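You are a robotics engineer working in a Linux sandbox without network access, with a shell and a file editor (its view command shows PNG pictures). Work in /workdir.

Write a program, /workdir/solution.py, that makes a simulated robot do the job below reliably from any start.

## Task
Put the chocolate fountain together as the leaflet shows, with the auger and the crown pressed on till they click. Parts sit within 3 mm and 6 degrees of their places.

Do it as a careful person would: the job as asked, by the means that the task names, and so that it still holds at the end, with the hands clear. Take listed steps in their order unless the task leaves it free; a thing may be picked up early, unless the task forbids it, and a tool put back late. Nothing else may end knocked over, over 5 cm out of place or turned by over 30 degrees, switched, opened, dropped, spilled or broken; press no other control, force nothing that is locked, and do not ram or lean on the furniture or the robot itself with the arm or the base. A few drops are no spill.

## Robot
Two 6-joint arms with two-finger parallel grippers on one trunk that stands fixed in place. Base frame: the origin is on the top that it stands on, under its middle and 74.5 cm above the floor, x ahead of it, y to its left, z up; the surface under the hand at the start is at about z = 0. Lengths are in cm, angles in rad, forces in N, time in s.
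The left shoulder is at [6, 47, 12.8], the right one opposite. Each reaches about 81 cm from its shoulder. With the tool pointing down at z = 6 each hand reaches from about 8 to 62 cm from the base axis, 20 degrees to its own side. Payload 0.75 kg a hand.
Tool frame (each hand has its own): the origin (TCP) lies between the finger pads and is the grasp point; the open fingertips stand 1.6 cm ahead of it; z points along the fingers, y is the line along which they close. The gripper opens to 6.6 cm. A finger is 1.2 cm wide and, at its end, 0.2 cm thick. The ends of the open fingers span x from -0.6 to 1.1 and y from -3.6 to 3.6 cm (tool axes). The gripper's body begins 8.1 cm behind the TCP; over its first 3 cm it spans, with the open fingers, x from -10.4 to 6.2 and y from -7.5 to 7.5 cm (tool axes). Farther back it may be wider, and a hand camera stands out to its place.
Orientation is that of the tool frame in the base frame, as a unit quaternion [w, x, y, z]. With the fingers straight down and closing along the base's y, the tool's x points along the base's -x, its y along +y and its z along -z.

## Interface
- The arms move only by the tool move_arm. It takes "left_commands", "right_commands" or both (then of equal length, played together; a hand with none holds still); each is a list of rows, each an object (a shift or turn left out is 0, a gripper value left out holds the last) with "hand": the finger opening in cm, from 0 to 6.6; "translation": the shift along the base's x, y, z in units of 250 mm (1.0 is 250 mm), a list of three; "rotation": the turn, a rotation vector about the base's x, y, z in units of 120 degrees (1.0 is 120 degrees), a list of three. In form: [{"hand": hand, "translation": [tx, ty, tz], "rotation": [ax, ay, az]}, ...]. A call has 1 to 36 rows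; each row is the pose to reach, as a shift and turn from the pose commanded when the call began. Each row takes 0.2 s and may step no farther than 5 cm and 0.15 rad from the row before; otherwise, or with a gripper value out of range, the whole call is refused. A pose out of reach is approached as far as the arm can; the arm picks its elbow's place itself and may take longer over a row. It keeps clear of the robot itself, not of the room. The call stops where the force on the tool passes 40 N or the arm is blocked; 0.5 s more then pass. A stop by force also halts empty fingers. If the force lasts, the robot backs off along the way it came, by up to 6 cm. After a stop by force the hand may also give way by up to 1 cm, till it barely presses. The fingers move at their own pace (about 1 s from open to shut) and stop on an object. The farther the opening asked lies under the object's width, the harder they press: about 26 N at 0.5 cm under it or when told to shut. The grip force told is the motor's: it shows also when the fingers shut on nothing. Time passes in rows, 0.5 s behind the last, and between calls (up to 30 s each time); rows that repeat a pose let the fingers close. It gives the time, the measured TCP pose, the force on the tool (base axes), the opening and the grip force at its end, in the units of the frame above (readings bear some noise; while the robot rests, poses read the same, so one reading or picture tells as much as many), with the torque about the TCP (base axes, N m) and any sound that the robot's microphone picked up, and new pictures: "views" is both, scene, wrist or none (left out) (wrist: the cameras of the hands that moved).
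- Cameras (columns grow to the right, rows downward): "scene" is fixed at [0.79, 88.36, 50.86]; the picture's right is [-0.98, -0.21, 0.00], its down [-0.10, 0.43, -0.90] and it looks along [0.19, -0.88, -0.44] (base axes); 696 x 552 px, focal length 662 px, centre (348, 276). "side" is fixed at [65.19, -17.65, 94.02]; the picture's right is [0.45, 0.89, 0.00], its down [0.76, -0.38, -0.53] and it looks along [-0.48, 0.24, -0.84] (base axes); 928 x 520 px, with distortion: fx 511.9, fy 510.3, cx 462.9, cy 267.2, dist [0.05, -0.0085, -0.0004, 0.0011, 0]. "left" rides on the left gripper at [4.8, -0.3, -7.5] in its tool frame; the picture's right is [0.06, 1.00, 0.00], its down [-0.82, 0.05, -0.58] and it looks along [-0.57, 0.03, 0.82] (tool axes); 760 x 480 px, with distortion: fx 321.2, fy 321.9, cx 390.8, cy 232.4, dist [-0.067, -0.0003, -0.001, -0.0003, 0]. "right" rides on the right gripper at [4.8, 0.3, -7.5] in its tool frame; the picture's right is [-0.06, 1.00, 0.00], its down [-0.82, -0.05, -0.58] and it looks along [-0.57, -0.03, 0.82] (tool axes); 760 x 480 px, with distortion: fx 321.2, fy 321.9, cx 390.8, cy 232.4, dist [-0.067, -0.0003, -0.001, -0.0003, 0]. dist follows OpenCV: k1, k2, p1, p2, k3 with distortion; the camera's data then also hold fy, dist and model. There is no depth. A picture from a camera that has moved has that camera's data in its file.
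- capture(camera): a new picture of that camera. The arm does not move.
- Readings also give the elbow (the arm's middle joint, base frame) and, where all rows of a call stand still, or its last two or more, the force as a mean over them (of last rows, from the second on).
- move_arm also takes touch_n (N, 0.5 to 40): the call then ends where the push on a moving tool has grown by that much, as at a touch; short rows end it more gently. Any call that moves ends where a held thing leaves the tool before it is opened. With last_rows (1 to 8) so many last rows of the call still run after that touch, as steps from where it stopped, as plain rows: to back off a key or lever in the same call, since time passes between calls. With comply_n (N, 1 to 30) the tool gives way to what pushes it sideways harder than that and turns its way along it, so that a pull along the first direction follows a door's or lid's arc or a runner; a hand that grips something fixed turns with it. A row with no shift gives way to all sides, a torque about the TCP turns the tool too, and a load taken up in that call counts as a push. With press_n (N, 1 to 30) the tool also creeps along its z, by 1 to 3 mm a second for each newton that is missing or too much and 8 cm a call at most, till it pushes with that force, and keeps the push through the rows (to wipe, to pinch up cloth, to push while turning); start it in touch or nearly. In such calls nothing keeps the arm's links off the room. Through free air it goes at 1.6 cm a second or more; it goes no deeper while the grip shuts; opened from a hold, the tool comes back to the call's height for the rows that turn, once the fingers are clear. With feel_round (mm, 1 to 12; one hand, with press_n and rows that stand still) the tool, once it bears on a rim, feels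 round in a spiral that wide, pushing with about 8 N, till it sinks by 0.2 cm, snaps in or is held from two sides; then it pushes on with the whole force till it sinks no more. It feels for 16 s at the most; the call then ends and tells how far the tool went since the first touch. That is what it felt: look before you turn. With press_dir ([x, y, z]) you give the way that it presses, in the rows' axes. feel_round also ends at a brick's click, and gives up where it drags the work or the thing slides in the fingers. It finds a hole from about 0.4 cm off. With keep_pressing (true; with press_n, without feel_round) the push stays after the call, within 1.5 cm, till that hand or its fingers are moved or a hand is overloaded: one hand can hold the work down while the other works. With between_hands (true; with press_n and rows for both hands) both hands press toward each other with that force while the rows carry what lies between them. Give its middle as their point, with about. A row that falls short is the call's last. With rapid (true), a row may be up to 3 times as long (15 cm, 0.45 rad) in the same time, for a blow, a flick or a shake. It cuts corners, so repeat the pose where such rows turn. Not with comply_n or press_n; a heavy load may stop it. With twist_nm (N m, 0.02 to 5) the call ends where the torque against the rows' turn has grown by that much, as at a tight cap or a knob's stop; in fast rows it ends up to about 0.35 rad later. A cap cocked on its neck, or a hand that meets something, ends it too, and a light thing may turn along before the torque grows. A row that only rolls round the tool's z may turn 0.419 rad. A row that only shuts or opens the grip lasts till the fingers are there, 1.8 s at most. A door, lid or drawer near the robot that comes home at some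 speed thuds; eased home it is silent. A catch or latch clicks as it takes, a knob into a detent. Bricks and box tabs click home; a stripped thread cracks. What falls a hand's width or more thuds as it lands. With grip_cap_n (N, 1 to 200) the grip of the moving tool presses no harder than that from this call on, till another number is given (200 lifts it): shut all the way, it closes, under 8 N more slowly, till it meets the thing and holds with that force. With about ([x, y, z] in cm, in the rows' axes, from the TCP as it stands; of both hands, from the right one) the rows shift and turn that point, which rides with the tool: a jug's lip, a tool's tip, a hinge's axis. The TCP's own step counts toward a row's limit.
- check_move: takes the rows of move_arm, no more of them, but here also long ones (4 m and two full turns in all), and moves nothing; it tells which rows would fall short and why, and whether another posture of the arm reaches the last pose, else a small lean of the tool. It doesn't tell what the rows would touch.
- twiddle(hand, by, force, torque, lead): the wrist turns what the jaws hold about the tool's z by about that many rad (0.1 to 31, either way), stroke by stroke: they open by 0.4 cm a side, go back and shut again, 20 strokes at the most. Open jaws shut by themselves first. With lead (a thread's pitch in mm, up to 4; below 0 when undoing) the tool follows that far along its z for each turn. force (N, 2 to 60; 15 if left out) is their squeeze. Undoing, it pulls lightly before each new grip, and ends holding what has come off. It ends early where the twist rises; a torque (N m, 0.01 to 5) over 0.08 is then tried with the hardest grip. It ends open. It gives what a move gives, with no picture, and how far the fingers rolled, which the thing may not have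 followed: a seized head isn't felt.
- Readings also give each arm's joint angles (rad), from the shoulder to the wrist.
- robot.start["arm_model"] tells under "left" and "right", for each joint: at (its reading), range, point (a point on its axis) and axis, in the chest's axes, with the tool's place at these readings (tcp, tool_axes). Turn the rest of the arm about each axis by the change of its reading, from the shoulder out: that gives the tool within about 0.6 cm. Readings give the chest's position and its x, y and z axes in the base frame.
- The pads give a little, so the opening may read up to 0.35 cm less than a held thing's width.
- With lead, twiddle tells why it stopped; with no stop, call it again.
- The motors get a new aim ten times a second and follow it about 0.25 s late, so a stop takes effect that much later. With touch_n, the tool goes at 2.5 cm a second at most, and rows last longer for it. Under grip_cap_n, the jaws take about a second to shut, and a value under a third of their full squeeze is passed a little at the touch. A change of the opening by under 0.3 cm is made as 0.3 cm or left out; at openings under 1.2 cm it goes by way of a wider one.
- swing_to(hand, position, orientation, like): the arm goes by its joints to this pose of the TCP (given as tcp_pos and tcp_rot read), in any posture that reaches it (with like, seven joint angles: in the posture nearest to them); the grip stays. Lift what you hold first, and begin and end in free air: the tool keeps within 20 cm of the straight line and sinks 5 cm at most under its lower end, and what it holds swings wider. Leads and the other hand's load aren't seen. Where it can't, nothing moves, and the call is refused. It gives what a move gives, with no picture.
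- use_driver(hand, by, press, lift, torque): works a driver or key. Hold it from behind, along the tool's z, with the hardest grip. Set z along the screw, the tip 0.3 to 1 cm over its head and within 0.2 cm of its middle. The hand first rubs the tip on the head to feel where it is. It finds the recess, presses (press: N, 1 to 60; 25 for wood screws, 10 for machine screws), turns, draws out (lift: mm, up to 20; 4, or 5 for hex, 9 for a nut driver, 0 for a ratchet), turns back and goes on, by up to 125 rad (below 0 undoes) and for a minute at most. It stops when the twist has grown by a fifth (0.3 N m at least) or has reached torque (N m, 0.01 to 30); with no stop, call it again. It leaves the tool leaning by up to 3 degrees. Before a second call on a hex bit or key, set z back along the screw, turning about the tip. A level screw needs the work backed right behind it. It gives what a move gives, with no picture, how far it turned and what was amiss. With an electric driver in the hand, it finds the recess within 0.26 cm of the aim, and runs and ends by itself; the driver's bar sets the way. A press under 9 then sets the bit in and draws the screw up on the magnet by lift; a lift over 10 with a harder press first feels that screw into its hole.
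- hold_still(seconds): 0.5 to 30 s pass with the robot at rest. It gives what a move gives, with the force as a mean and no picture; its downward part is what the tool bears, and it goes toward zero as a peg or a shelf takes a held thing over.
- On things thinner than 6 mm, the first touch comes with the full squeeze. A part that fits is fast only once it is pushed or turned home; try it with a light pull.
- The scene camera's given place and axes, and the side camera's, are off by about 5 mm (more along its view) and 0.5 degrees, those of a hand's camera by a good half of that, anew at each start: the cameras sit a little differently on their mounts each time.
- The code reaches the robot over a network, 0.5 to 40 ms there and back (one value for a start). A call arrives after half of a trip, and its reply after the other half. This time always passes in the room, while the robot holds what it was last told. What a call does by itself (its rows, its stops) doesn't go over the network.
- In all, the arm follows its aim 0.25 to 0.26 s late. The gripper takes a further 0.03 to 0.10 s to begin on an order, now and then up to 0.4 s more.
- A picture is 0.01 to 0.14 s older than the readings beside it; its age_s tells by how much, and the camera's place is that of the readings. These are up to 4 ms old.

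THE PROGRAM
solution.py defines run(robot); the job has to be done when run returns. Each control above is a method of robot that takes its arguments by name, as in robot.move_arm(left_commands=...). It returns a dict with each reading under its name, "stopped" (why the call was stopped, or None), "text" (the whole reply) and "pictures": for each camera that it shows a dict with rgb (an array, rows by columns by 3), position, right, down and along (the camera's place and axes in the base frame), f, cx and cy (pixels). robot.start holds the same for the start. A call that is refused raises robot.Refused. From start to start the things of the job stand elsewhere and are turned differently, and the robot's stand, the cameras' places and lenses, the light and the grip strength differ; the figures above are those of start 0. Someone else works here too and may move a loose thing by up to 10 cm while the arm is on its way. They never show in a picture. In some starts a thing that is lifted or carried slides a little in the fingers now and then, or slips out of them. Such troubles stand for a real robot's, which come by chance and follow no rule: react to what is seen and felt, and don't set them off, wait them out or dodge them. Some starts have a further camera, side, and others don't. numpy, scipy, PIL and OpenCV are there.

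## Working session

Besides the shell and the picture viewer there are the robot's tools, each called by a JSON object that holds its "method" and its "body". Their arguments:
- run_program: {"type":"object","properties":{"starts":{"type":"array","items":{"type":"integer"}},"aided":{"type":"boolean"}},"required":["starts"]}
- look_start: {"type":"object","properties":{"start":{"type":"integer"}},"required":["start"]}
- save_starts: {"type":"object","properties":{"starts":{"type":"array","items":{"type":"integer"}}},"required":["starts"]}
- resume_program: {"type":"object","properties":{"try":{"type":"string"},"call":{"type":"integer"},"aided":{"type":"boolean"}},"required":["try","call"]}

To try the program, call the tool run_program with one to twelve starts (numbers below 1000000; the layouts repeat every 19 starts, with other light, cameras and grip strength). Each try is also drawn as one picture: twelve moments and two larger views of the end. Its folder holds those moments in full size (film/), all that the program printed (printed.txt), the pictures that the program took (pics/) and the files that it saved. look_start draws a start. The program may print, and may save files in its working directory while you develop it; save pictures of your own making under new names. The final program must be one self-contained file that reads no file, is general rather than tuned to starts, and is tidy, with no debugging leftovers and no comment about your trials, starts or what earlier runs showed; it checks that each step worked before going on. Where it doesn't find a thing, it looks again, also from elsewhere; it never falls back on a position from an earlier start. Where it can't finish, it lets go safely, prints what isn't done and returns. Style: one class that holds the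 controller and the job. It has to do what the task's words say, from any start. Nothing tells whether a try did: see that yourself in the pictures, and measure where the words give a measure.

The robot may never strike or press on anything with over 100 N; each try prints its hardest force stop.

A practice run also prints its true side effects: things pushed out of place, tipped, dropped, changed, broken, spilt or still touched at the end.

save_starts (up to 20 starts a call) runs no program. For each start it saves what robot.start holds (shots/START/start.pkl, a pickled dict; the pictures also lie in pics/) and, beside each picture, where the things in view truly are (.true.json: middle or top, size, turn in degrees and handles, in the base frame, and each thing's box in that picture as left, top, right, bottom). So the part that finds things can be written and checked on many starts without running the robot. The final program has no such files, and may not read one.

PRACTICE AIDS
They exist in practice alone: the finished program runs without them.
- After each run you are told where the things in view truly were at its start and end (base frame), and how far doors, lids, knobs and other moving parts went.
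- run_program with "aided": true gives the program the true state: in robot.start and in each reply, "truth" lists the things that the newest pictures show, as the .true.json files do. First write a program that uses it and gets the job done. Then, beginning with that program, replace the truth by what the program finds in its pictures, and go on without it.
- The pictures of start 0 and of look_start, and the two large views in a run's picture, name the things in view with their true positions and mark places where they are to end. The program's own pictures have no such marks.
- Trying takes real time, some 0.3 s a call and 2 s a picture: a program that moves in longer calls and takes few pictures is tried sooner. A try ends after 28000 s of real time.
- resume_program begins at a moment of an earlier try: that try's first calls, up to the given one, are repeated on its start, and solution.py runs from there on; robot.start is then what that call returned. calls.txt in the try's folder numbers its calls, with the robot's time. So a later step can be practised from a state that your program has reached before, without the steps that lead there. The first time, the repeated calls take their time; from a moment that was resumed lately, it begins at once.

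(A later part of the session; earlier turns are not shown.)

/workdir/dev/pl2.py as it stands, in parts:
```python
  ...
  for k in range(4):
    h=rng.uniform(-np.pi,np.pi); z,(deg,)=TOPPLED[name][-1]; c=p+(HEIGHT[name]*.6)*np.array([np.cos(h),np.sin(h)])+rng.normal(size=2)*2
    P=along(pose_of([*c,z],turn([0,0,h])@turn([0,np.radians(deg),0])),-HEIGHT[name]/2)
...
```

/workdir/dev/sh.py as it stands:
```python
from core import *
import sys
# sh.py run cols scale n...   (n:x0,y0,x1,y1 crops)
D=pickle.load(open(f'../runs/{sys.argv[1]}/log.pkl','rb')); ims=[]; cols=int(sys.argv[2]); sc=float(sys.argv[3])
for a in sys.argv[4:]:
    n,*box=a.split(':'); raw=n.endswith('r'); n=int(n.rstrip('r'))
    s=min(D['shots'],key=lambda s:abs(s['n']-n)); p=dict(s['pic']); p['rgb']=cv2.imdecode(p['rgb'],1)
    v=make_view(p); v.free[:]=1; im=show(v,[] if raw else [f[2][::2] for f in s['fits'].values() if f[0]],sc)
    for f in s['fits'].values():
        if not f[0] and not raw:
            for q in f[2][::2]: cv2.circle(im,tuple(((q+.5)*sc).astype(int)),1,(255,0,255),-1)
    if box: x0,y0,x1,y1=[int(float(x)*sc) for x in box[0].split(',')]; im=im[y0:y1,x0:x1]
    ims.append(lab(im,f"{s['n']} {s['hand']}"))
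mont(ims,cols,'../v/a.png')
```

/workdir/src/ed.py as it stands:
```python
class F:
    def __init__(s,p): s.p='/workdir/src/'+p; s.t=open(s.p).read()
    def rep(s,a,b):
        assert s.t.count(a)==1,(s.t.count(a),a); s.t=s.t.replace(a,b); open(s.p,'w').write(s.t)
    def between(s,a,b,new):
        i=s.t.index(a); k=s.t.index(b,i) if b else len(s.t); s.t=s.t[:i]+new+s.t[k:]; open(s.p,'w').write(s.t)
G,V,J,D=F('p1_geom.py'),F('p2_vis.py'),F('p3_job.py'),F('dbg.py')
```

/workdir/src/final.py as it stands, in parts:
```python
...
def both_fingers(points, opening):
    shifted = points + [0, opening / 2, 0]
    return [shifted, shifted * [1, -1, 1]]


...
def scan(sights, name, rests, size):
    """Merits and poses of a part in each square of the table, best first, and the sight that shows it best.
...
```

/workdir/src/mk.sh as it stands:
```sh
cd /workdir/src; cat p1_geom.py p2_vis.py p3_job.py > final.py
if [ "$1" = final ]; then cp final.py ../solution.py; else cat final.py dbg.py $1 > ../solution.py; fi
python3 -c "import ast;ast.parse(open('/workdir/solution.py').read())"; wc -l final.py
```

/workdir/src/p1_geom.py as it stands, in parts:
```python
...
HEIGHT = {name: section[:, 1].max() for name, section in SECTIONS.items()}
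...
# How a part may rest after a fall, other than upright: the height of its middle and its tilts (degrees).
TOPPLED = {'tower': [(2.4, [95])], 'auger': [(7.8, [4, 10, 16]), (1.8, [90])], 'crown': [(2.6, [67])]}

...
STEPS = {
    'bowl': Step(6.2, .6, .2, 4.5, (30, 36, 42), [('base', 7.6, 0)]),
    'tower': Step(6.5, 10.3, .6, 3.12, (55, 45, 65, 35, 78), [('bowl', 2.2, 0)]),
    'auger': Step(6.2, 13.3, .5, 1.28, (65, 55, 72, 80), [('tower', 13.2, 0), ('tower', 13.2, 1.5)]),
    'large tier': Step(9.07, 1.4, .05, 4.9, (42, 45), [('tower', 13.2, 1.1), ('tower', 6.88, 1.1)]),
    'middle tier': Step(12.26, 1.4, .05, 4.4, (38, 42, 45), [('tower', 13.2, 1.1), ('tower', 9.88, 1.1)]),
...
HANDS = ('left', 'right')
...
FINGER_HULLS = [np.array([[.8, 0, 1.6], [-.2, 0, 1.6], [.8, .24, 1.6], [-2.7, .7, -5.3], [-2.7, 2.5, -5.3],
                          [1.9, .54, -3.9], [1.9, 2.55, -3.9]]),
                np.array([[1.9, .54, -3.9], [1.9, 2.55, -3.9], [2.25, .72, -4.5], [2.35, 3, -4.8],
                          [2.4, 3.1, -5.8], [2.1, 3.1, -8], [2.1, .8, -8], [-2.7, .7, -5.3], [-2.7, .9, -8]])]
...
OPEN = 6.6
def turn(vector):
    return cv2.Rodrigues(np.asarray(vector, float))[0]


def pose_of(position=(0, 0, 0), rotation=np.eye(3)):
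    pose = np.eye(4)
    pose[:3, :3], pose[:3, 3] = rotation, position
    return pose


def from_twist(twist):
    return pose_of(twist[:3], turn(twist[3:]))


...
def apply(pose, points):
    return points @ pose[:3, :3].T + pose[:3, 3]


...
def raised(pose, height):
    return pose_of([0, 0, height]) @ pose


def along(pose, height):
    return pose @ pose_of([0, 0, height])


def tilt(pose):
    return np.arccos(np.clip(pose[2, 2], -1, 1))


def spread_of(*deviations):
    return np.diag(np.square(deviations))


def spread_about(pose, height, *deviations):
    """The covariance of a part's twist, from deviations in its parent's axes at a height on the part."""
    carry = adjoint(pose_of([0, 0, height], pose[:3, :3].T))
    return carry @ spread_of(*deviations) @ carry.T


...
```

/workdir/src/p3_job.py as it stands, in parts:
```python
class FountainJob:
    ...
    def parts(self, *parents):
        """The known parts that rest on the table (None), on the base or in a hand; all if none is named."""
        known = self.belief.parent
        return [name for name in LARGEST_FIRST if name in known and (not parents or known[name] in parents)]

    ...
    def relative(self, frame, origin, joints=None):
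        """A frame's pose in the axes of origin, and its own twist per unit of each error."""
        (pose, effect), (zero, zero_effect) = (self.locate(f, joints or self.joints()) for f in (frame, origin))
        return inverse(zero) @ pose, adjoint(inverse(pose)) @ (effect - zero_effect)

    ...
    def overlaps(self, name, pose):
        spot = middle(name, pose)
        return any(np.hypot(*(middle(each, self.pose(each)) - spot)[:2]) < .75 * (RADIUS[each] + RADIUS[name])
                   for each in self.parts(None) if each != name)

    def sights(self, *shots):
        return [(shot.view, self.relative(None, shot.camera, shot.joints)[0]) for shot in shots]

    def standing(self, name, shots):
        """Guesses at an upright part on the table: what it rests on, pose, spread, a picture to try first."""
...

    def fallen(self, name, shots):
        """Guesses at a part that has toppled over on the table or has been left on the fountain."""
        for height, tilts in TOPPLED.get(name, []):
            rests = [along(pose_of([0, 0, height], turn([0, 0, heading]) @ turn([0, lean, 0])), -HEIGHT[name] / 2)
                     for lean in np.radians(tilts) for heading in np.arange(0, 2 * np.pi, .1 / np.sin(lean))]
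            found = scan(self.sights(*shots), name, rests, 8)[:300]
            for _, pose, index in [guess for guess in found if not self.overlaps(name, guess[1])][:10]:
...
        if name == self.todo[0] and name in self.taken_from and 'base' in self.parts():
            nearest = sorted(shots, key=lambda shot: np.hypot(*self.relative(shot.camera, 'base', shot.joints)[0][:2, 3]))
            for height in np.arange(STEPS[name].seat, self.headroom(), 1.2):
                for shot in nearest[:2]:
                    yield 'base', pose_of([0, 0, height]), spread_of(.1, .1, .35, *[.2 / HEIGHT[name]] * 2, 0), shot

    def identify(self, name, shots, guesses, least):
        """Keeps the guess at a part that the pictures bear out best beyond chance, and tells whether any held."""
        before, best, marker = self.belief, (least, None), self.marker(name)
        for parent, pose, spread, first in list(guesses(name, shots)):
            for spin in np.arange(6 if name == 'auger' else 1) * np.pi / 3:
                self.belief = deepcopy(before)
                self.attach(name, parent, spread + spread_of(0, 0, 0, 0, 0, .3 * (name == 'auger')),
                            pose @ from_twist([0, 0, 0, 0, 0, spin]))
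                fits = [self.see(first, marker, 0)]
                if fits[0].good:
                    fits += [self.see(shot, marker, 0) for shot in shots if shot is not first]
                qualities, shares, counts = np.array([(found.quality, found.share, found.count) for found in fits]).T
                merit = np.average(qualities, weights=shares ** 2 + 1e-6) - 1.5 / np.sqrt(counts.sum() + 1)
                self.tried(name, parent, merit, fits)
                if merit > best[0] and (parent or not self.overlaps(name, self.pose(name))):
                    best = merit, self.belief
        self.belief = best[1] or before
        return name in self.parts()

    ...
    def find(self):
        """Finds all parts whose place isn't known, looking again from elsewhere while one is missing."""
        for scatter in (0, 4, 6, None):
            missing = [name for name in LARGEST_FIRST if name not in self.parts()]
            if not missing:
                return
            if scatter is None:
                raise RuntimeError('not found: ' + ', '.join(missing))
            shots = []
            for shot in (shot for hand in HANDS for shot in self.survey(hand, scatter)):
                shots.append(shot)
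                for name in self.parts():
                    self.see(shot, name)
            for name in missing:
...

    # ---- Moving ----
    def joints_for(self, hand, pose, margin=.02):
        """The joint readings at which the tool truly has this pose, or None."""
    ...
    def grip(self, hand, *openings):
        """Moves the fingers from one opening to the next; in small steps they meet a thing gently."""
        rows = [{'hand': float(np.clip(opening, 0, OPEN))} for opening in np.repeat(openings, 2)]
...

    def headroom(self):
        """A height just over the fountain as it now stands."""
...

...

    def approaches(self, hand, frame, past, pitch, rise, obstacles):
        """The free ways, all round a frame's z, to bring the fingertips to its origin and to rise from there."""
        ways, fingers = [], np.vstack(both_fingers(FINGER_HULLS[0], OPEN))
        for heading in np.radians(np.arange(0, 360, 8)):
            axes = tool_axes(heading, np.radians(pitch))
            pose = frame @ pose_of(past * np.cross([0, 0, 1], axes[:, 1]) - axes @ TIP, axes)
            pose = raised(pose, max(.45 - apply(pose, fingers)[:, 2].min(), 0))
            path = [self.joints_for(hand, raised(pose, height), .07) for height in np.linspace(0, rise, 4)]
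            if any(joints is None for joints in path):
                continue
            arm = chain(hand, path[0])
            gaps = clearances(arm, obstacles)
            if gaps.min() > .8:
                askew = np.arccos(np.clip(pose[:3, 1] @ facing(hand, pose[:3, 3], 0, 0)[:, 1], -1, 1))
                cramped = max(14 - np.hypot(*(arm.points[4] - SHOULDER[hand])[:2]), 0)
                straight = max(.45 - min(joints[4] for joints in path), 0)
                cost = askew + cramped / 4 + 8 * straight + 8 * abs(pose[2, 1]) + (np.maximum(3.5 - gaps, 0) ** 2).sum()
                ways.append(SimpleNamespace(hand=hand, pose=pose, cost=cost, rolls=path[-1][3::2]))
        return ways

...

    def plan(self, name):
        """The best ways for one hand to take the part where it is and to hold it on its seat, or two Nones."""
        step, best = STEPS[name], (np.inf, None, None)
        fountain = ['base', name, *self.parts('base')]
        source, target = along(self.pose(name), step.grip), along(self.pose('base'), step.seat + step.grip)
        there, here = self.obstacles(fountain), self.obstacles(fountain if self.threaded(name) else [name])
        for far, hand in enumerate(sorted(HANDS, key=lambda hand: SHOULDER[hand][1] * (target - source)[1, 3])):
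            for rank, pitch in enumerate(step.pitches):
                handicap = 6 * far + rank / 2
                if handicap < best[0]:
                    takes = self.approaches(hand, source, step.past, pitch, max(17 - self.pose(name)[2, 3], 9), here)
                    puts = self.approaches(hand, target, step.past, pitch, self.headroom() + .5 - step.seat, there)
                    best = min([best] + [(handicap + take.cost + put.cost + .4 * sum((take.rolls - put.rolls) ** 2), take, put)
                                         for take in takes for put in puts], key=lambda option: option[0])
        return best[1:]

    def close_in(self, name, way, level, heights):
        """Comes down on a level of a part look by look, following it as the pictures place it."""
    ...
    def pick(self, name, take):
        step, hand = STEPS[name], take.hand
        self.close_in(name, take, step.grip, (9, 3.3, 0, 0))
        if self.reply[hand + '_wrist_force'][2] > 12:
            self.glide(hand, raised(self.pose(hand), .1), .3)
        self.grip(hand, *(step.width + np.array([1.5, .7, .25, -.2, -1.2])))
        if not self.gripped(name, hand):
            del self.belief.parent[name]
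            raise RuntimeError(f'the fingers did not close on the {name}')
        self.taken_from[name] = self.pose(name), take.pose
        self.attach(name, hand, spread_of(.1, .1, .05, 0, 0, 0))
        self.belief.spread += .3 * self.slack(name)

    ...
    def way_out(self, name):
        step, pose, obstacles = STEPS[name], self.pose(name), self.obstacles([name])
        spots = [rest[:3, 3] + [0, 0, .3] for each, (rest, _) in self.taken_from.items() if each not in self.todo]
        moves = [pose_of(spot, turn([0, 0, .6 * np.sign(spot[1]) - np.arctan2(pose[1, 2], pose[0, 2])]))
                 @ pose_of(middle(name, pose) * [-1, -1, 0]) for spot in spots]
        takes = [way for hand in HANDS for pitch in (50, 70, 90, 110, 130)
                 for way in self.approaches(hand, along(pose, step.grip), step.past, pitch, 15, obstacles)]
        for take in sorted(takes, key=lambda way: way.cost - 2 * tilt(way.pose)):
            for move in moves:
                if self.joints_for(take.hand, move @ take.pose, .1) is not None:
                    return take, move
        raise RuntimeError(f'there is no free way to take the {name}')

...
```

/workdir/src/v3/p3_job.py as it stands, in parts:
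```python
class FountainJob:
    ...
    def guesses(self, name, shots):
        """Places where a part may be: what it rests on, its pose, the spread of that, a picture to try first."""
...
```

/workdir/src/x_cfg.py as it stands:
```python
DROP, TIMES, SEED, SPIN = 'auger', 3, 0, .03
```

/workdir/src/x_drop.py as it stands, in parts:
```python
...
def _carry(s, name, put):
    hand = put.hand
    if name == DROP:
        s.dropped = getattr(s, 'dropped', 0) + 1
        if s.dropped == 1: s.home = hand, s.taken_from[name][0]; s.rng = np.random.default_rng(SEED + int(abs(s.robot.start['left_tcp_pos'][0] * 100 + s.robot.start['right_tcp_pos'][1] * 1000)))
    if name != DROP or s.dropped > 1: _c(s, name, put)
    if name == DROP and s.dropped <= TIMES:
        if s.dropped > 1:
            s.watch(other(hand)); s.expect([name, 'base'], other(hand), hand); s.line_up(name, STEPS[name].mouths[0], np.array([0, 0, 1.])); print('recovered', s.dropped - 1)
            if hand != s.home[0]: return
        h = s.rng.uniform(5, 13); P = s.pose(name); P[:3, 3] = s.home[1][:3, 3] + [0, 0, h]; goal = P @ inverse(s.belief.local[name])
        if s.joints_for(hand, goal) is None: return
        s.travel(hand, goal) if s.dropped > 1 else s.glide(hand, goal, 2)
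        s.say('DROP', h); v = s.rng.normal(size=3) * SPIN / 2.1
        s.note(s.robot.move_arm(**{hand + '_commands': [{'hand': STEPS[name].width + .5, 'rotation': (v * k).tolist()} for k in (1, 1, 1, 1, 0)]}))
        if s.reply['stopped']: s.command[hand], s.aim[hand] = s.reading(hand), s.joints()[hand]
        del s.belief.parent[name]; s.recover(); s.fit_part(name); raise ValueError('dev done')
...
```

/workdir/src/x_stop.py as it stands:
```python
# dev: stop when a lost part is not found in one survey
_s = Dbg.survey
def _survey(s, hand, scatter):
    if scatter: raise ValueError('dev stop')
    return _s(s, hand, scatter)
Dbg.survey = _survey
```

```bash
cd /workdir/src && python3 - <<'E'
from ed import *
J.rep('''            pose = raised(pose, max(.45 - apply(pose, fingers)[:, 2].min(), 0))
            path = [self.joints_for(hand, raised(pose, height), .07) for height in np.linspace(0, rise, 4)]
''','''            too_low = max(.45 - apply(pose, fingers)[:, 2].min(), 0)
            if too_low > .7:
                continue
            pose = raised(pose, too_low)
            path = [self.joints_for(hand, raised(pose, height), .07) for height in np.linspace(0, rise, 4)]
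''')
J.rep('''        takes = [way for hand in HANDS for pitch in (50, 70, 90, 110, 130)
                 for way in self.approaches(hand, along(pose, step.grip), step.past, pitch, 15, obstacles)]
''','''        frames = along(pose, step.grip), pose @ from_twist([0, 0, step.grip + 1, np.pi, 0, 0])
        takes = [way for hand in HANDS for frame in frames for pitch in range(42, 140, 16)
                 for way in self.approaches(hand, frame, step.past, pitch, 15, obstacles)]
''')
E
sh mk.sh "x_stop.py x_drop.py x_cfg.py"; cd ../dev; export OMP_NUM_THREADS=1 OPENBLAS_NUM_THREADS=1; (python3 pl2.py auger 1 > /tmp/a.txt 2>&1 & python3 pl2.py tower 1 > /tmp/b.txt 2>&1; wait); cat /tmp/a.txt /tmp/b.txt | sed 's/l y0.[01] c[0-4] z[12][0-9]/ok/g' | grep -v ": ok | ok | ok | ok"
```

```text
1122 final.py
0: l y0.0 c7 z20 | ok | ok | ok | 
1: - | ok | h-107 FAIL [18. -3.] [26. -7.] | - | 
2: ok | - | h-138 OUT l p106 y-0.3 c6 z33 [38. 28.] ok | ok | 
3: ok | ok | h-86 OUT l p122 y-0.1 c12 z31 [36. 29.] ok | ok | 
4: ok | l y0.3 c4 z13 | h-151 OUT l p122 y0.0 c1 z30 [36. 18.] l y0.4 c5 z22 | ok | 
6: l y0.1 c7 z13 | ok | ok | ok | 
7: h-157 OUT l p106 y0.0 c1 z33 [36. 24.] l y0.3 c4 z22 | - | ok | - | 
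9: h-92 FAIL [23.  8.] [32.  9.] | h-87 FAIL [24. 11.] [32.  9.] | ok | ok | 
10: ok | l y0.1 c12 z18 | h-107 FAIL [15.  4.] [26.  4.] | - | 
11: ok | ok | ok | - | 
12: ok | l y0.0 c6 z21 | h-35 FAIL [34.  9.] [26.  2.] | h-135 FAIL [17.  7.] [26.  2.] | 
13: l y0.1 c8 z17 | h-40 OUT l p122 y0.1 c11 z33 [34. 33.] ok | ok | l y0.1 c6 z16 | 
15: h-21 OUT l p122 y0.0 c1 z33 [36. 21.] ok | ok | ok | ok | 
16: ok | h-8 FAIL [38. 14.] [34.  4.] | ok | ok | 
17: ok | - | ok | ok | 
18: ok | ok | h-128 OUT l p106 y-0.4 c7 z30 [28. 30.] ok | h-132 OUT l p122 y-0.1 c3 z30 [28. 30.] ok | 
0: ok | l y0.3 c6 z14 | h118 OUT l p138 y-0.1 c5 z19 [32. 31.] ok | ok | 
1: l y0.3 c5 z13 | ok | h-107 OUT l p122 y0.0 c3 z24 [35. 20.] ok | l y0.4 c6 z15 | 
2: h166 OUT l p138 y0.5 c16 z15 [38. 28.] ok | - | ok | ok | 
3: ok | ok | h-86 OUT l p106 y0.0 c1 z27 [36. 29.] ok | ok | 
4: h115 OUT l p138 y-0.1 c2 z20 [36. 18.] l y0.3 c5 z15 | l y0.3 c3 z16 | ok | l y0.3 c7 z16 | 
5: ok | h121 OUT l p138 y0.0 c7 z20 [36. 28.] ok | ok | ok | 
6: h-28 OUT l p138 y0.0 c6 z27 [36. 22.] ok | ok | l y0.4 c5 z16 | h97 OUT l p122 y0.1 c1 z27 [36. 22.] ok | 
7: l y0.3 c4 z14 | h-45 OUT l p122 y0.0 c1 z27 [36. 24.] ok | h-116 OUT l p122 y0.0 c1 z24 [36. 24.] ok | l y0.4 c4 z17 | 
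9: - | h-87 OUT l p122 y0.0 c1 z24 [36. 36.] ok | ok | ok | 
10: ok | l y0.1 c6 z12 | l y0.4 c8 z16 | ok | 
11: h99 OUT l p138 y0.1 c2 z21 [36. 28.] ok | ok | h0 OUT l p122 y0.0 c1 z27 [36. 29.] ok | l y0.3 c3 z17 | 
12: h103 OUT l p138 y0.0 c9 z20 [36. 28.] ok | ok | h-35 OUT l p122 y0.0 c1 z27 [36. 29.] ok | ok | 
13: l y0.3 c4 z13 | - | ok | l y0.4 c4 z17 | 
14: h176 OUT l p122 y0.5 c10 z19 [35. 29.] ok | ok | ok | h170 OUT l p122 y0.5 c11 z19 [35. 29.] ok | 
15: ok | l y0.3 c7 z14 | h126 OUT l p138 y0.0 c7 z21 [36. 21.] ok | ok | 
17: ok | l y0.4 c6 z16 | ok | ok | 
18: h63 OUT l p138 y0.0 c2 z24 [28. 30.] ok | ok | ok | l y0.1 c5 z16 | 
```

```bash
cd /workdir/src && sed -i 's/+ \[0, 0, h\]; goal/+ [*(s.rng2.normal(size=2) * OFF * (s.dropped > 1)), h]; goal/; s/if s.dropped == 1: s.home = hand/if s.dropped == 1: s.rng2 = np.random.default_rng(s.robot.n); s.home = hand/' x_drop.py && echo "DROP, TIMES, SEED, SPIN, OFF = 'auger', 3, 0, .03, .8" > x_cfg.py; sh mk.sh "x_stop.py x_drop.py x_cfg.py"
```

```text
1122 final.py
```

{"method": "run_program", "body": {"starts": [1,8,17,4,12,18], "aided": true}}

```text
start 1: the program ran to its end; ended at 504 s after 211 calls; force stops 0; side effects: none; picture: runs/022_start1/film.png
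truly, at the start (base frame, cm): chocolate fountain base middle [25.6, -7.1, 3.8], turned 28.0 degrees; fountain bowl middle [35.0, 19.9, 2.1], turned -91.0 degrees; fountain tower middle [22.7, 26.4, 7.0], turned -57.0 degrees; large tier middle [38.0, -26.0, 1.7], turned -90.0 degrees; middle tier middle [25.2, -36.0, 1.7], turned -90.0 degrees; small tier middle [24.5, -24.5, 1.7], turned -90.0 degrees; auger middle [22.3, 11.2, 8.0], turned -91.0 degrees; fountain crown middle [42.6, -37.2, 1.8], turned -132.0 degrees; parts tray middle [32.0, -30.5, 0.8], turned -90.0 degrees; parts tray middle [30.9, 18.0, 0.8], turned -91.0 degrees; leaflet middle [60.8, -13.0, 13.3], turned -90.0 degrees
truly, at the end (base frame, cm): chocolate fountain base middle [25.6, -7.1, 3.8], turned 28.0 degrees; fountain bowl middle [25.7, -7.1, 7.9], turned -107.0 degrees; fountain tower middle [25.6, -7.2, 13.1], turned -80.0 degrees; large tier middle [38.0, -26.0, 1.7], turned -90.0 degrees; middle tier middle [25.2, -36.0, 1.7], turned -90.0 degrees; small tier middle [24.5, -24.5, 1.7], turned -90.0 degrees; auger middle [22.3, 3.3, 6.8], turned -107.0 degrees; fountain crown middle [42.6, -37.2, 1.8], turned -132.0 degrees; parts tray middle [32.0, -30.5, 0.8], turned -90.0 degrees; parts tray middle [30.9, 18.0, 0.8], turned -91.0 degrees
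recovered 1
ValueError: dev stop
calls 211 pics 81 time 503.5 cpu 342

start 8: the program ran to its end; ended at 903 s after 358 calls; force stops 0; side effects: none; picture: runs/022_start8/film.png
truly, at the start (base frame, cm): chocolate fountain base middle [27.2, -7.9, 3.8], turned -86.0 degrees; fountain bowl middle [35.1, 16.5, 2.1], turned -90.0 degrees; fountain tower middle [21.8, 24.2, 7.0], turned -176.0 degrees; large tier middle [36.8, -26.2, 1.7], turned -88.0 degrees; middle tier middle [24.4, -36.6, 1.7], turned -88.0 degrees; small tier middle [23.3, -25.2, 1.7], turned -88.0 degrees; auger middle [22.6, 7.6, 8.0], turned -90.0 degrees; fountain crown middle [41.7, -37.8, 1.8], turned 41.0 degrees; parts tray middle [31.0, -30.9, 0.8], turned -88.0 degrees; parts tray middle [31.1, 14.6, 0.8], turned -90.0 degrees; leaflet middle [57.7, -16.2, 13.3], turned -92.0 degrees
truly, at the end (base frame, cm): chocolate fountain base middle [27.2, -7.9, 3.8], turned -86.0 degrees; fountain bowl middle [27.2, -7.8, 7.9], turned -123.0 degrees; fountain tower middle [27.2, -7.8, 13.1], turned 175.0 degrees; large tier middle [36.8, -26.2, 1.7], turned -88.0 degrees; middle tier middle [24.4, -36.6, 1.7], turned -88.0 degrees; small tier middle [23.3, -25.2, 1.7], turned -88.0 degrees; auger middle [20.7, -2.9, 1.5], turned -33.0 degrees; fountain crown middle [41.7, -37.8, 1.8], turned 41.0 degrees; parts tray middle [31.0, -30.9, 0.8], turned -88.0 degrees; parts tray middle [31.1, 14.6, 0.8], turned -91.0 degrees; leaflet middle [57.7, -16.2, 13.3], turned -92.0 degrees
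recovered 1
Setback: the auger is not seen where it should be
recovered 2
Setback: there is no free way to take the auger
Setback: there is no free way to take the auger
Setback: there is no free way to take the auger
Setback: there is no free way to take the auger
Not done: auger, large tier, middle tier, small tier, crown
calls 358 pics 126 time 902.5 cpu 459

start 17: the program ran to its end; ended at 497 s after 221 calls; force stops 0; side effects: none; picture: runs/022_start17/film.png
truly, at the start (base frame, cm): chocolate fountain base middle [20.9, -1.9, 3.8], turned 127.0 degrees; fountain bowl middle [28.8, 24.6, 2.1], turned -88.0 degrees; fountain tower middle [13.5, 29.3, 7.0], turned -124.0 degrees; large tier middle [34.0, -23.5, 1.7], turned 85.0 degrees; middle tier middle [20.2, -31.0, 1.7], turned -90.0 degrees; small tier middle [19.5, -19.5, 1.7], turned -90.0 degrees; auger middle [16.6, 15.2, 8.0], turned -88.0 degrees; fountain crown middle [36.1, -34.3, 1.8], turned -168.0 degrees; leaflet middle [52.5, -2.0, 13.3], turned -90.0 degrees; parts tray middle [24.9, 22.5, 0.8], turned -88.0 degrees; parts tray middle [27.0, -25.5, 0.8], turned -90.0 degrees
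truly, at the end (base frame, cm): chocolate fountain base middle [20.9, -1.9, 3.8], turned 127.0 degrees; fountain bowl middle [20.9, -1.9, 7.9], turned -112.0 degrees; fountain tower middle [21.0, -1.9, 13.1], turned -92.0 degrees; large tier middle [34.0, -23.5, 1.7], turned 85.0 degrees; middle tier middle [20.2, -31.0, 1.7], turned -90.0 degrees; small tier middle [19.5, -19.5, 1.7], turned -90.0 degrees; auger middle [9.1, 26.9, 2.2], turned -90.0 degrees; fountain crown middle [36.1, -34.3, 1.8], turned -168.0 degrees; parts tray middle [24.8, 22.5, 0.8], turned -88.0 degrees; parts tray middle [27.0, -25.5, 0.8], turned -90.0 degrees; leaflet middle [52.5, -2.0, 13.3], turned -90.0 degrees
recovered 1
ValueError: dev stop
calls 221 pics 85 time 496.9 cpu 348

start 4: the program ran to its end; ended at 1134 s after 444 calls; force stops 0; side effects: none; picture: runs/022_start4/film.png
truly, at the start (base frame, cm): chocolate fountain base middle [33.8, -6.8, 3.8], turned 99.0 degrees; fountain bowl middle [36.3, 17.9, 2.1], turned -91.0 degrees; fountain tower middle [11.8, 24.7, 6.6], turned -96.0 degrees; large tier middle [37.1, -27.6, 1.7], turned -85.0 degrees; middle tier middle [25.2, -38.6, 1.7], turned -85.0 degrees; small tier middle [23.6, -27.2, 1.7], turned -85.0 degrees; auger middle [23.7, 9.2, 8.0], turned -91.0 degrees; fountain crown middle [38.6, -39.0, 1.8], turned -85.0 degrees; parts tray middle [32.3, 16.0, 0.8], turned -91.0 degrees; parts tray middle [31.5, -32.6, 0.8], turned -85.0 degrees; leaflet middle [58.9, -15.3, 13.3], turned -89.0 degrees
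truly, at the end (base frame, cm): chocolate fountain base middle [33.8, -6.8, 3.8], turned 99.0 degrees; fountain bowl middle [33.9, -6.9, 7.9], turned -109.0 degrees; fountain tower middle [33.8, -6.9, 13.1], turned -64.0 degrees; large tier middle [37.1, -27.6, 1.7], turned -85.0 degrees; middle tier middle [25.2, -38.6, 1.7], turned -85.0 degrees; small tier middle [23.6, -27.2, 1.7], turned -85.0 degrees; auger middle [28.9, 21.9, 1.6], turned 126.0 degrees; fountain crown middle [38.6, -39.0, 1.8], turned -85.0 degrees; parts tray middle [31.5, -32.6, 0.8], turned -85.0 degrees; parts tray middle [32.4, 15.8, 0.8], turned -91.0 degrees; leaflet middle [58.9, -15.3, 13.3], turned -89.0 degrees
recovered 1
Setback: the fingers did not close on the auger
Setback: the fingers did not close on the auger
Setback: the auger is not seen where it should be
Setback: the fingers did not close on the auger
Setback: the fingers did not close on the auger
Not done: auger, large tier, middle tier, small tier, crown
calls 444 pics 163 time 1134.0 cpu 802

start 12: the program ran to its end; ended at 744 s after 301 calls; force stops 0; side effects: none; picture: runs/022_start12/film.png
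truly, at the start (base frame, cm): chocolate fountain base middle [26.3, 2.5, 3.8], turned -6.0 degrees; fountain bowl middle [36.0, 28.5, 2.1], turned -90.0 degrees; fountain tower middle [9.1, 29.4, 6.6], turned 127.0 degrees; large tier middle [37.5, -14.5, 1.7], turned -89.0 degrees; middle tier middle [24.8, -24.6, 1.7], turned -89.0 degrees; small tier middle [22.0, -13.6, 1.7], turned -100.0 degrees; auger middle [23.5, 19.5, 8.0], turned -90.0 degrees; fountain crown middle [37.0, -27.4, 1.8], turned -72.0 degrees; parts tray middle [32.0, 26.5, 0.8], turned -90.0 degrees; parts tray middle [31.5, -19.0, 0.8], turned -89.0 degrees; leaflet middle [57.2, 1.3, 13.3], turned -92.0 degrees
truly, at the end (base frame, cm): chocolate fountain base middle [26.3, 2.5, 3.8], turned -6.0 degrees; fountain bowl middle [26.3, 2.4, 7.9], turned -138.0 degrees; fountain tower middle [26.3, 2.4, 13.1], turned 103.0 degrees; large tier middle [37.5, -14.5, 1.7], turned -89.0 degrees; middle tier middle [24.8, -24.6, 1.7], turned -89.0 degrees; small tier middle [22.0, -13.6, 1.7], turned -100.0 degrees; auger middle [23.5, 11.3, 2.0], turned 141.0 degrees; fountain crown middle [37.0, -27.4, 1.8], turned -72.0 degrees; parts tray middle [32.0, 26.5, 0.8], turned -90.0 degrees; parts tray middle [31.5, -19.0, 0.8], turned -89.0 degrees
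recovered 1
recovered 2
Setback: there is no free way to take the auger
Setback: there is no free way to take the auger
Setback: there is no free way to take the auger
Setback: there is no free way to take the auger
Setback: there is no free way to take the auger
Not done: auger, large tier, middle tier, small tier, crown
calls 301 pics 105 time 743.8 cpu 457

start 18: the program ran to its end; ended at 632 s after 275 calls; force stops 0; side effects: fountain auger on the floor; picture: runs/022_start18/film.png
truly, at the start (base frame, cm): chocolate fountain base middle [24.2, 3.1, 3.8], turned 166.0 degrees; fountain bowl middle [28.5, 30.2, 2.1], turned 92.0 degrees; fountain tower middle [8.8, 26.9, 6.6], turned 8.0 degrees; large tier middle [30.3, -17.8, 1.7], turned -78.0 degrees; middle tier middle [19.9, -30.3, 1.7], turned -78.0 degrees; small tier middle [16.8, -19.2, 1.7], turned -78.0 degrees; auger middle [18.5, 19.5, 8.0], turned -90.0 degrees; fountain crown middle [33.2, -29.0, 1.8], turned -78.0 degrees; leaflet middle [52.5, 3.0, 13.3], turned -90.0 degrees; parts tray middle [25.4, -23.5, 0.8], turned -78.0 degrees; parts tray middle [27.0, 26.5, 0.8], turned -90.0 degrees
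truly, at the end (base frame, cm): chocolate fountain base middle [24.2, 3.1, 3.8], turned 166.0 degrees; fountain bowl middle [24.2, 3.0, 7.9], turned 64.0 degrees; fountain tower middle [24.2, 3.0, 13.1], turned 12.0 degrees; large tier middle [30.3, -17.8, 1.7], turned -78.0 degrees; middle tier middle [19.9, -30.3, 1.7], turned -78.0 degrees; small tier middle [16.8, -19.2, 1.7], turned -78.0 degrees; auger middle [-23.0, 29.4, -73.3], turned -50.0 degrees; fountain crown middle [33.2, -29.0, 1.8], turned -78.0 degrees; parts tray middle [27.0, 26.5, 0.8], turned -90.0 degrees; parts tray middle [25.4, -23.5, 0.8], turned -78.0 degrees; leaflet middle [52.5, 3.0, 13.3], turned -90.0 degrees
recovered 1
recovered 2
ValueError: dev stop
calls 275 pics 105 time 631.7 cpu 352
```

```bash
cd /workdir/dev && cat > ev.sh <<'E'
cd /workdir/runs; for d in $1_*; do echo "== $d"; awk -F'[][]' '{split($2,a," ")} a[1]>40&&/IDENT|RAISE|put_down|turn_over/' $d/log.txt | sed 's/  */ /g; s/IDENT [a-z ]*//; s/true z [-0-9.]* tilt [0-9]*//; s/\] \[[^]]*\] tilt/] tilt/; s/^\[\([0-9]*\) [0-9.]*\]/\1/' | grep -vE "MISSING .* [0-9]\.[0-9]s|MISSING .* 1[0-9]\.[0-9]s" | cut -c1-140; done
E
sh ev.sh 022; awk '/DROP/{on++} on==2&&/>> pick/{k++} k==1' ../runs/022_start4/log.txt | sed 's/  */ /g' | grep -E "auger|mv|grip|TEXT|RAISE" | head -15 | cut -c1-190
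```

```text
== 022_start1
152 tilt [-14.1 5.1] ERR [ 0.43 -0.06 -0.07]  [0.237, 0.237, 0.236] ([20.5, 11.8, 7.8], 15) 128.5s
211 MISSING [0.038, 0.034, 0.031] ([22.3, 3.3, 6.8], 37) 106.3s
== 022_start12
150 tilt [-46.3 -33.7] ERR [0.13 0.05 0.17]  [0.105, 0.095, 0.046] ([2.1, 31.9, 1.1], 90) 117.1s
213 tilt [-5.5 22.6] ERR [ 0.14 -0.14 0.23]  [0.229, 0.228, 0.184] ([22.8, 22.4, 7.7], 25) 109.1s
276 tilt [-38.5 -41.9] ERR [0.12 0.06 0.02]  [0.148, 0.136, 0.133] ([23.5, 11.3, 2.0], 99) 97.8s
276 RAISE fit_part there is no free way to take the auger
281 RAISE fit_part there is no free way to take the auger
285 RAISE fit_part there is no free way to take the auger
289 RAISE fit_part there is no free way to take the auger
293 RAISE fit_part there is no free way to take the auger
== 022_start17
156 tilt [-18.5 4.6] ERR [ 0.38 -0.47 -0.09]  [0.223, 0.221, 0.221] ([14.2, 15.8, 7.9], 20) 124.3s
221 MISSING [0.082, 0.079, 0.074] ([9.1, 26.9, 2.2], 102) 109.5s
== 022_start18
147 tilt [54.5 17.8] ERR [-0.54 -0.26 0.02]  [0.159, 0.159, 0.158] ([27.7, 22.9, 1.6], 90) 123.0s
210 tilt [ 0.2 -0.1] ERR [-0.48 -0.14 -0.22]  [0.2, 0.197, 0.195] ([18.3, 18.4, 9.2], 0) 11.8s
275 MISSING [0.043, 0.042, 0.041] ([-23.0, 29.4, -73.3], 90) 98.4s
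== 022_start4
165 tilt [ 8.8 56.6] ERR [ 0.29 -0.04 0.02]  [0.151, 0.151, 0.151] ([24.8, 17.6, 1.8], 93) 122.8s
225 tilt [55.7 13.3] ERR [0.14 0.04 0.01]  [0.173, 0.169, 0.164] ([34.7, 11.9, 1.6], 90) 108.9s
234 >> put_down auger
254 RAISE pick the fingers did not close on the auger
290 tilt [46.9 32.9] ERR [ 0.39 0.05 -0.08]  [0.149, 0.149, 0.149] ([37.1, 16.5, 1.6], 90) 90.9s
299 RAISE pick the fingers did not close on the auger
333 tilt [46.6 33.4] ERR [ 0.22 -0.02 -0.05]  [0.16, 0.156, 0.153] ([36.7, 16.9, 1.6], 90) 103.6s
339 RAISE pick the auger is not seen where it should be
373 tilt [43.2 37.6] ERR [ 0.27 0.1 -0.14]  [0.153, 0.152, 0.151] ([29.6, 21.3, 1.6], 90) 101.3s
385 RAISE pick the fingers did not close on the auger
421 tilt [44.3 36.3] ERR [ 0.19 0.01 -0.11]  [0.156, 0.154, 0.147] ([29.7, 21.1, 1.6], 90) 105.4s
433 RAISE pick the fingers did not close on the auger
== 022_start8
158 tilt [-0. 0.1] ERR [ 0.04 -0.25 -0.14]  [0.239, 0.239, 0.238] ([22.4, 7.7, 8.0], 0) 17.6s
219 tilt [-55.3 12.6] ERR [ 0.19 -0.36 0.06]  [0.139, 0.133, 0.13] ([14.0, 10.4, 2.0], 100) 109.6s
228 >> put_down auger
241 RAISE pick the auger is not seen where it should be
277 tilt [44.7 35.8] ERR [ 0.05 -0.21 0.04]  [0.15, 0.144, 0.137] ([35.4, 15.8, 1.5], 90) 105.0s
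337 tilt [-32.6 -46.9] ERR [ 0.06 -0.15 -0. ]  [0.151, 0.15, 0.124] ([20.7, -2.9, 1.5], 94) 88.7s
337 RAISE fit_part there is no free way to take the auger
342 RAISE fit_part there is no free way to take the auger
346 RAISE fit_part there is no free way to take the auger
350 RAISE fit_part there is no free way to take the auger
[226 532.3] >> pick auger
[227 538.4] mv l 28 [40.16 13.15 11.46] off [-0.01 -0.09 -0.2 ] dq [-0. 4. 0. -3. -4. 9.] F [ 1. -2. 4.] w 6.61 0.0
[228 538.4] fit l auger q 0.27 sh 1.00 n 237 [-0.01 0.08 0.02 0.06 -0.01 -0.13] 
[228 538.4] est auger [27.44 10.16 1.7 ] tilt [55.7 13.3] ERR [0.13 0.02 0.03] true z -0.1 tilt 90 
[229 540.7] mv l 8 [40.05 13.22 5.8 ] off [-0.09 0. -0.17] dq [ 0. -0. 7. -3. -8. 7.] F [ 1. -1. 5.] w 6.61 0.0
[230 540.7] fit l auger q 0.27 sh 1.00 n 291 [-0.01 0. 0.01 -0.2 -0.07 -0.36] 
[230 540.7] est auger [27.44 10.16 1.69] tilt [55.7 13.2] ERR [0.13 0.02 0.04] true z -0.1 tilt 90 
[231 542.5] mv l 5 [40.07 13.17 2.55] off [-0.06 -0.04 -0.14] dq [-0. 1. 4. -2. -7. 6.] F [ 1. -1. 4.] w 6.61 0.2
[232 542.5] fit l auger q 0.32 sh 0.96 n 316 [-0.01 -0.02 0.01 -0.17 -0.05 -0.24] 
[232 542.5] est auger [27.44 10.16 1.68] tilt [55.7 13.2] ERR [0.14 0.02 0.04] true z -0.1 tilt 90 
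[233 543.6] mv l 2 [40.18 13.22 2.77] off [0.04 0.01 0.07] dq [ 1. -1. -0. -0. 0. 1.] F [ 0. -0. -6.] w 6.61 0.0
[234 547.2] grip l 0.08000000000000007 1.18 33.4
[234 547.2] >> put_down auger
[236 556.7] mv l 42 [41.08 21.12 6.49] off [-0. 0.1 -0.04] dq [ 3. -3. 7. -1. -7. 2.] F [ 1. -1. 4.] w 1.18 33.7
[237 559.0] mv l 9 [40.95 21.04 3.33] off [-0.12 0.01 -0.19] dq [-1. 2. 4. -0. -4. -0.] F [ 2. -0. 4.] w 1.18 32.9
```

```bash
cd /workdir/dev && f(){ awk -F'[][]' -v a=$2 -v b=$3 '{split($2,c," ")} c[1]>=a&&c[1]<=b' ../runs/$1/log.txt | sed 's/  */ /g; s/off .* F/F/' | grep -E "auger|mv l|grip|TEXT|RAISE" | cut -c1-130; }; f 022_start4 238 254; echo; f 022_start4 378 385; echo; f 022_start8 232 241; python3 sh.py 022_start4 3 .75 245 250 252 297 381 383
```

```text
[238 560.8] grip l 2.7800000000000002 2.77 0.1
[239 562.5] mv l 6 [40.85 20.94 6.28] F [-0. -0. -6.] w 2.77 0.1
[240 564.1] grip l 6.6 6.57 0.1
[242 579.0] >> pick auger
[243 585.8] mv l 31 [41.17 21.81 12.4 ] F [ 1. -0. 4.] w 6.57 0.1
[244 585.8] fit l auger q 0.23 sh 1.00 n 207 [-0.34 -0.18 0.05 -0.15 1.84 0.86] 
[244 585.8] est auger [30.14 13.35 1.9 ] tilt [46.4 33.6] ERR [0.2 0.11 0.38] true z -0.1 tilt 90 
[245 588.4] mv l 9 [41.16 22.02 6.73] F [ 2. -0. 4.] w 6.57 0.1
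[246 588.4] fit l auger q 0.26 sh 1.00 n 220 [-0.03 -0.08 -0.04 -0.15 0.18 3.94] 
[246 588.4] est auger [30.11 13.28 1.84] tilt [46.4 33.7] ERR [0.16 0.05 0.35] true z -0.1 tilt 90 
[247 590.4] mv l 6 [41.1 21.82 3.6 ] F [1. 2. 8.] w 6.54 0.0
[248 591.3] mv l 2 [41.11 21.83 3.58] F [-1. 2. 9.] w 6.54 0.1
[249 591.3] fit l auger q 0.29 sh 1.00 n 228 [-0.07 -0.05 -0.02 -0.06 0.08 3.09] 
[249 591.3] est auger [30.11 13.24 1.79] tilt [46.3 33.7] ERR [0.06 0.01 0.21] true z 0.0 tilt 90 
[250 592.5] mv l 2 [41.2 21.72 3.59] F [-8. 4. 6.] w 6.57 0.2
[251 593.5] mv l 2 [41.22 21.72 3.57] F [2. 1. 9.] w 6.54 0.0
[252 594.4] mv l 2 [41.21 21.73 3.56] F [ 4. 1. 12.] w 6.54 0.0
[253 595.3] mv l 2 [41.1 21.54 3.69] F [ 0. 0. -6.] w 6.57 0.1
[254 598.7] grip l 0.08000000000000007 0.0 25.9
[254 598.7] RAISE pick the fingers did not close on the auger

[378 953.4] fit l auger q 0.27 sh 0.94 n 181 [-0.02 -0.04 -0.1 -0.3 -0.03 -5.32] 
[378 953.4] est auger [24.11 16.38 1.61] tilt [43.2 37.6] ERR [ 0.24 0.07 -0.12] true z 0.3 tilt 90 
[379 955.7] mv l 8 [34.82 25.75 5.67] F [2. 0. 4.] w 6.57 0.0
[380 955.7] fit l auger q 0.29 sh 1.00 n 198 [-0.03 0.03 -0.1 -0.69 -0.12 -3.66] 
[380 955.7] est auger [24.1 16.35 1.61] tilt [43.2 37.6] ERR [ 0.24 0.04 -0.08] true z 0.3 tilt 90 
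[381 957.5] mv l 5 [34.84 25.76 3.16] F [-1. 5. 22.] w 6.61 0.9
[382 957.5] fit l auger q 0.34 sh 1.00 n 192 [-0. -0.05 -0.07 -0.42 -0.05 -1.04] 
[382 957.5] est auger [24.1 16.35 1.6 ] tilt [43.2 37.6] ERR [ 0.24 0.04 -0.07] true z 0.3 tilt 90 
[383 958.6] mv l 2 [34.87 25.79 3.16] F [-4. 4. 20.] w 6.61 0.4
[384 959.6] mv l 2 [35.01 25.72 3.52] F [-0. -0. -5.] w 6.57 0.0
[385 962.7] grip l 0.08000000000000007 0.0 25.4
[385 962.7] RAISE pick the fingers did not close on the auger

[232 567.2] mv l 9 [40.16 19.91 3.41] F [ 1. -2. 4.] w 1.13 32.3
[232 567.2] >> release auger None
[233 569.4] grip l 2.7800000000000002 2.73 0.1
[234 571.1] mv l 6 [40.24 19.96 6.56] F [-0. -0. -6.] w 2.73 0.0
[235 572.6] grip l 6.6 6.61 0.0
[237 587.3] >> pick auger
[239 601.0] mv l 63 [40.13 20.24 11.49] F [ 2. -1. 4.] w 6.61 0.1
[240 601.0] fit l auger q 0.15 sh 1.00 n 225 [-0.16 1.3 -0.35 3.87 -0.96 15.79] BAD
[241 601.0] fit l auger q 0.14 sh 1.00 n 226 [-0.39 1.24 -0.62 4.12 -0.72 0.27] BAD
[241 601.0] RAISE pick the auger is not seen where it should be
```

View /workdir/v/a.png

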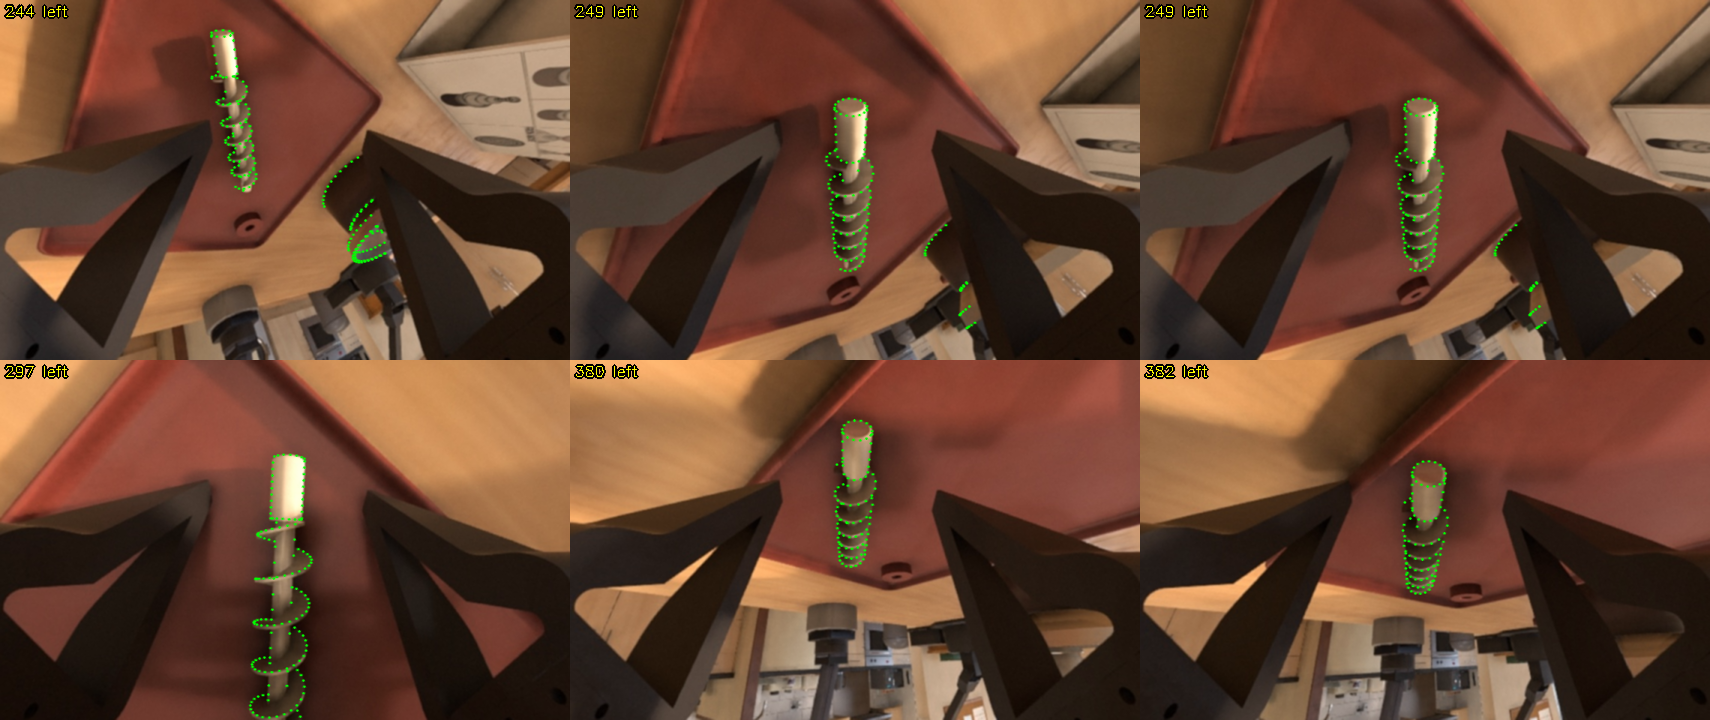

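```bash
cd /workdir/src && python3 - <<'E'
from ed import *
G.rep("TOPPLED = {'tower': [(2.4, [95])], 'auger': [(7.8, [4, 10, 16]), (1.8, [90])], 'crown': [(2.6, [67])]}",
"""TOPPLED = {'auger': [(7.8, [4, 10, 16, 22]), (1.8, [89, 99]), (6.7, [31, 39])],
           'tower': [(2.4, [95])], 'crown': [(2.6, [67])]}""")
J.between('    def fallen(','    def identify(','''    def toppled(self, name, shots, height, tilts):
        """Guesses at a part that leans or lies on the table."""
        rests = [along(pose_of([0, 0, height], turn([0, 0, heading]) @ turn([0, lean, 0])), -HEIGHT[name] / 2)
                 for lean in np.radians(tilts) for heading in np.arange(0, 2 * np.pi, .1 / np.sin(lean))]
        found = scan(self.sights(*shots), name, rests, 8)[:300]
        for _, pose, index in [guess for guess in found if not self.overlaps(name, guess[1])][:10]:
            yield None, pose, spread_about(pose, HEIGHT[name] / 2, .7, .7, .35, .05, .05, .05), shots[index]

    def caught(self, name, shots):
        """Guesses at a part that has left the hand on the fountain."""
        if name == self.todo[0] and name in self.taken_from and 'base' in self.parts():
            nearest = sorted(shots, key=lambda shot: np.hypot(*self.relative(shot.camera, 'base', shot.joints)[0][:2, 3]))
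            for height in np.arange(STEPS[name].seat, self.headroom(), 1.2):
                for shot in nearest[:2]:
                    yield 'base', pose_of([0, 0, height]), spread_of(.1, .1, .35, *[.2 / HEIGHT[name]] * 2, 0), shot

''')
J.rep("list(guesses(name, shots))","list(guesses)")
J.rep("for scatter in (0, 4, 6, None):","for scatter, least in (0, .125), (4, .1), (6, .075), (None, None):")
J.rep('''                if not self.identify(name, shots, self.standing, .14):
                    self.identify(name, shots, self.fallen, .1)
''','''                for guesses in (self.standing(name, shots), self.caught(name, shots),
                                *(self.toppled(name, shots, *rest) for rest in TOPPLED.get(name, []))):
                    if self.identify(name, shots, guesses, least):
                        break
''')
J.rep('''    def approaches(self, hand, frame, past, pitch, rise, obstacles):''','''    def approaches(self, hand, frame, past, pitch, rise, obstacles, opening=OPEN):''')
J.rep("both_fingers(FINGER_HULLS[0], OPEN))","both_fingers(FINGER_HULLS[0], opening))")
J.rep("if too_low > .7:","if too_low > .6:")
J.rep('''    def plan(self, name):''','''    def jaws(self, name):
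        """The opening with which to come to a part: narrow for a lying one, to keep off the tray's rim."""
        return OPEN if tilt(self.pose(name)) < 1 else STEPS[name].width + 1.1

    def plan(self, name):''')
J.rep('''        for far, hand in enumerate(''','''        rise = max(17 - self.pose(name)[2, 3], 9)
        for far, hand in enumerate(''')
J.rep("max(17 - self.pose(name)[2, 3], 9), here)","rise, here, self.jaws(name))")
J.rep("pitch, 15, obstacles)]","pitch, 15, obstacles, self.jaws(name))]")
J.rep('''        self.close_in(name, take, step.grip, (9, 3.3, 0, 0))
''','''        self.close_in(name, take, step.grip, (9, 3.3))
        self.grip(hand, self.jaws(name))
        self.close_in(name, take, step.grip, (3.3, 0, 0))
''')
J.rep("rest[:3, 3] + [0, 0, .3] for each","rest[:3, 3] for each")
E
sh mk.sh "x_stop.py x_drop.py x_cfg.py"; cd ../dev; sed -i 's/z,(deg,)=TOPPLED\[name\]\[-1\]/z,deg={"auger":(1.4,90),"tower":(2.3,95),"crown":(2.6,67)}[name]/' pl2.py; export OMP_NUM_THREADS=1 OPENBLAS_NUM_THREADS=1; (python3 pl2.py auger 1 > /tmp/a.txt 2>&1 & python3 pl2.py crown 1 > /tmp/b.txt 2>&1; wait); cat /tmp/a.txt /tmp/b.txt | sed 's/[lr] y0.[01] c[0-4] z[12][0-9]/ok/g' | grep -v ": ok | ok | ok | ok"
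```

```text
1134 final.py
0: l y0.1 c8 z21 | ok | ok | ok | 
1: - | ok | h-107 FAIL [18. -3.] [26. -7.] | - | 
2: ok | - | h-138 OUT l p106 y-0.3 c6 z33 [38. 28.] l y0.3 c4 z22 | ok | 
3: ok | ok | r y0.5 c16 z22 | ok | 
4: ok | l y0.3 c4 z13 | h-151 OUT l p122 y0.0 c1 z30 [36. 18.] l y0.4 c6 z22 | ok | 
6: l y0.1 c8 z13 | ok | ok | ok | 
7: l y0.4 c13 z22 | - | ok | - | 
9: h-92 FAIL [23.  8.] [32.  9.] | h-87 FAIL [24. 11.] [32.  9.] | ok | ok | 
10: ok | l y0.1 c13 z18 | h-107 FAIL [15.  4.] [26.  4.] | - | 
11: ok | ok | ok | - | 
12: ok | l y0.1 c7 z22 | h-35 FAIL [34.  9.] [26.  2.] | h-135 FAIL [17.  7.] [26.  2.] | 
13: h-39 OUT l p90 y0.0 c4 z27 [34. 33.] ok | l y0.6 c13 z22 | ok | l y0.1 c7 z16 | 
15: h-21 OUT l p122 y0.0 c1 z33 [36. 21.] ok | ok | ok | ok | 
16: ok | h-8 OUT l p106 y-0.6 c26 z35 [36. 29.] ok | ok | ok | 
17: ok | - | ok | ok | 
18: ok | ok | h-128 OUT l p106 y-0.3 c8 z32 [28. 30.] ok | h-132 OUT l p122 y-0.1 c4 z30 [28. 30.] ok | 
0: r y0.0 c7 z22 | ok | ok | ok | 
3: r y0.0 c7 z22 | ok | ok | r y0.0 c7 z22 | 
14: ok | ok | r y0.0 c5 z22 | ok | 
16: ok | ok | r y0.1 c6 z23 | r y0.4 c6 z23 | 
```

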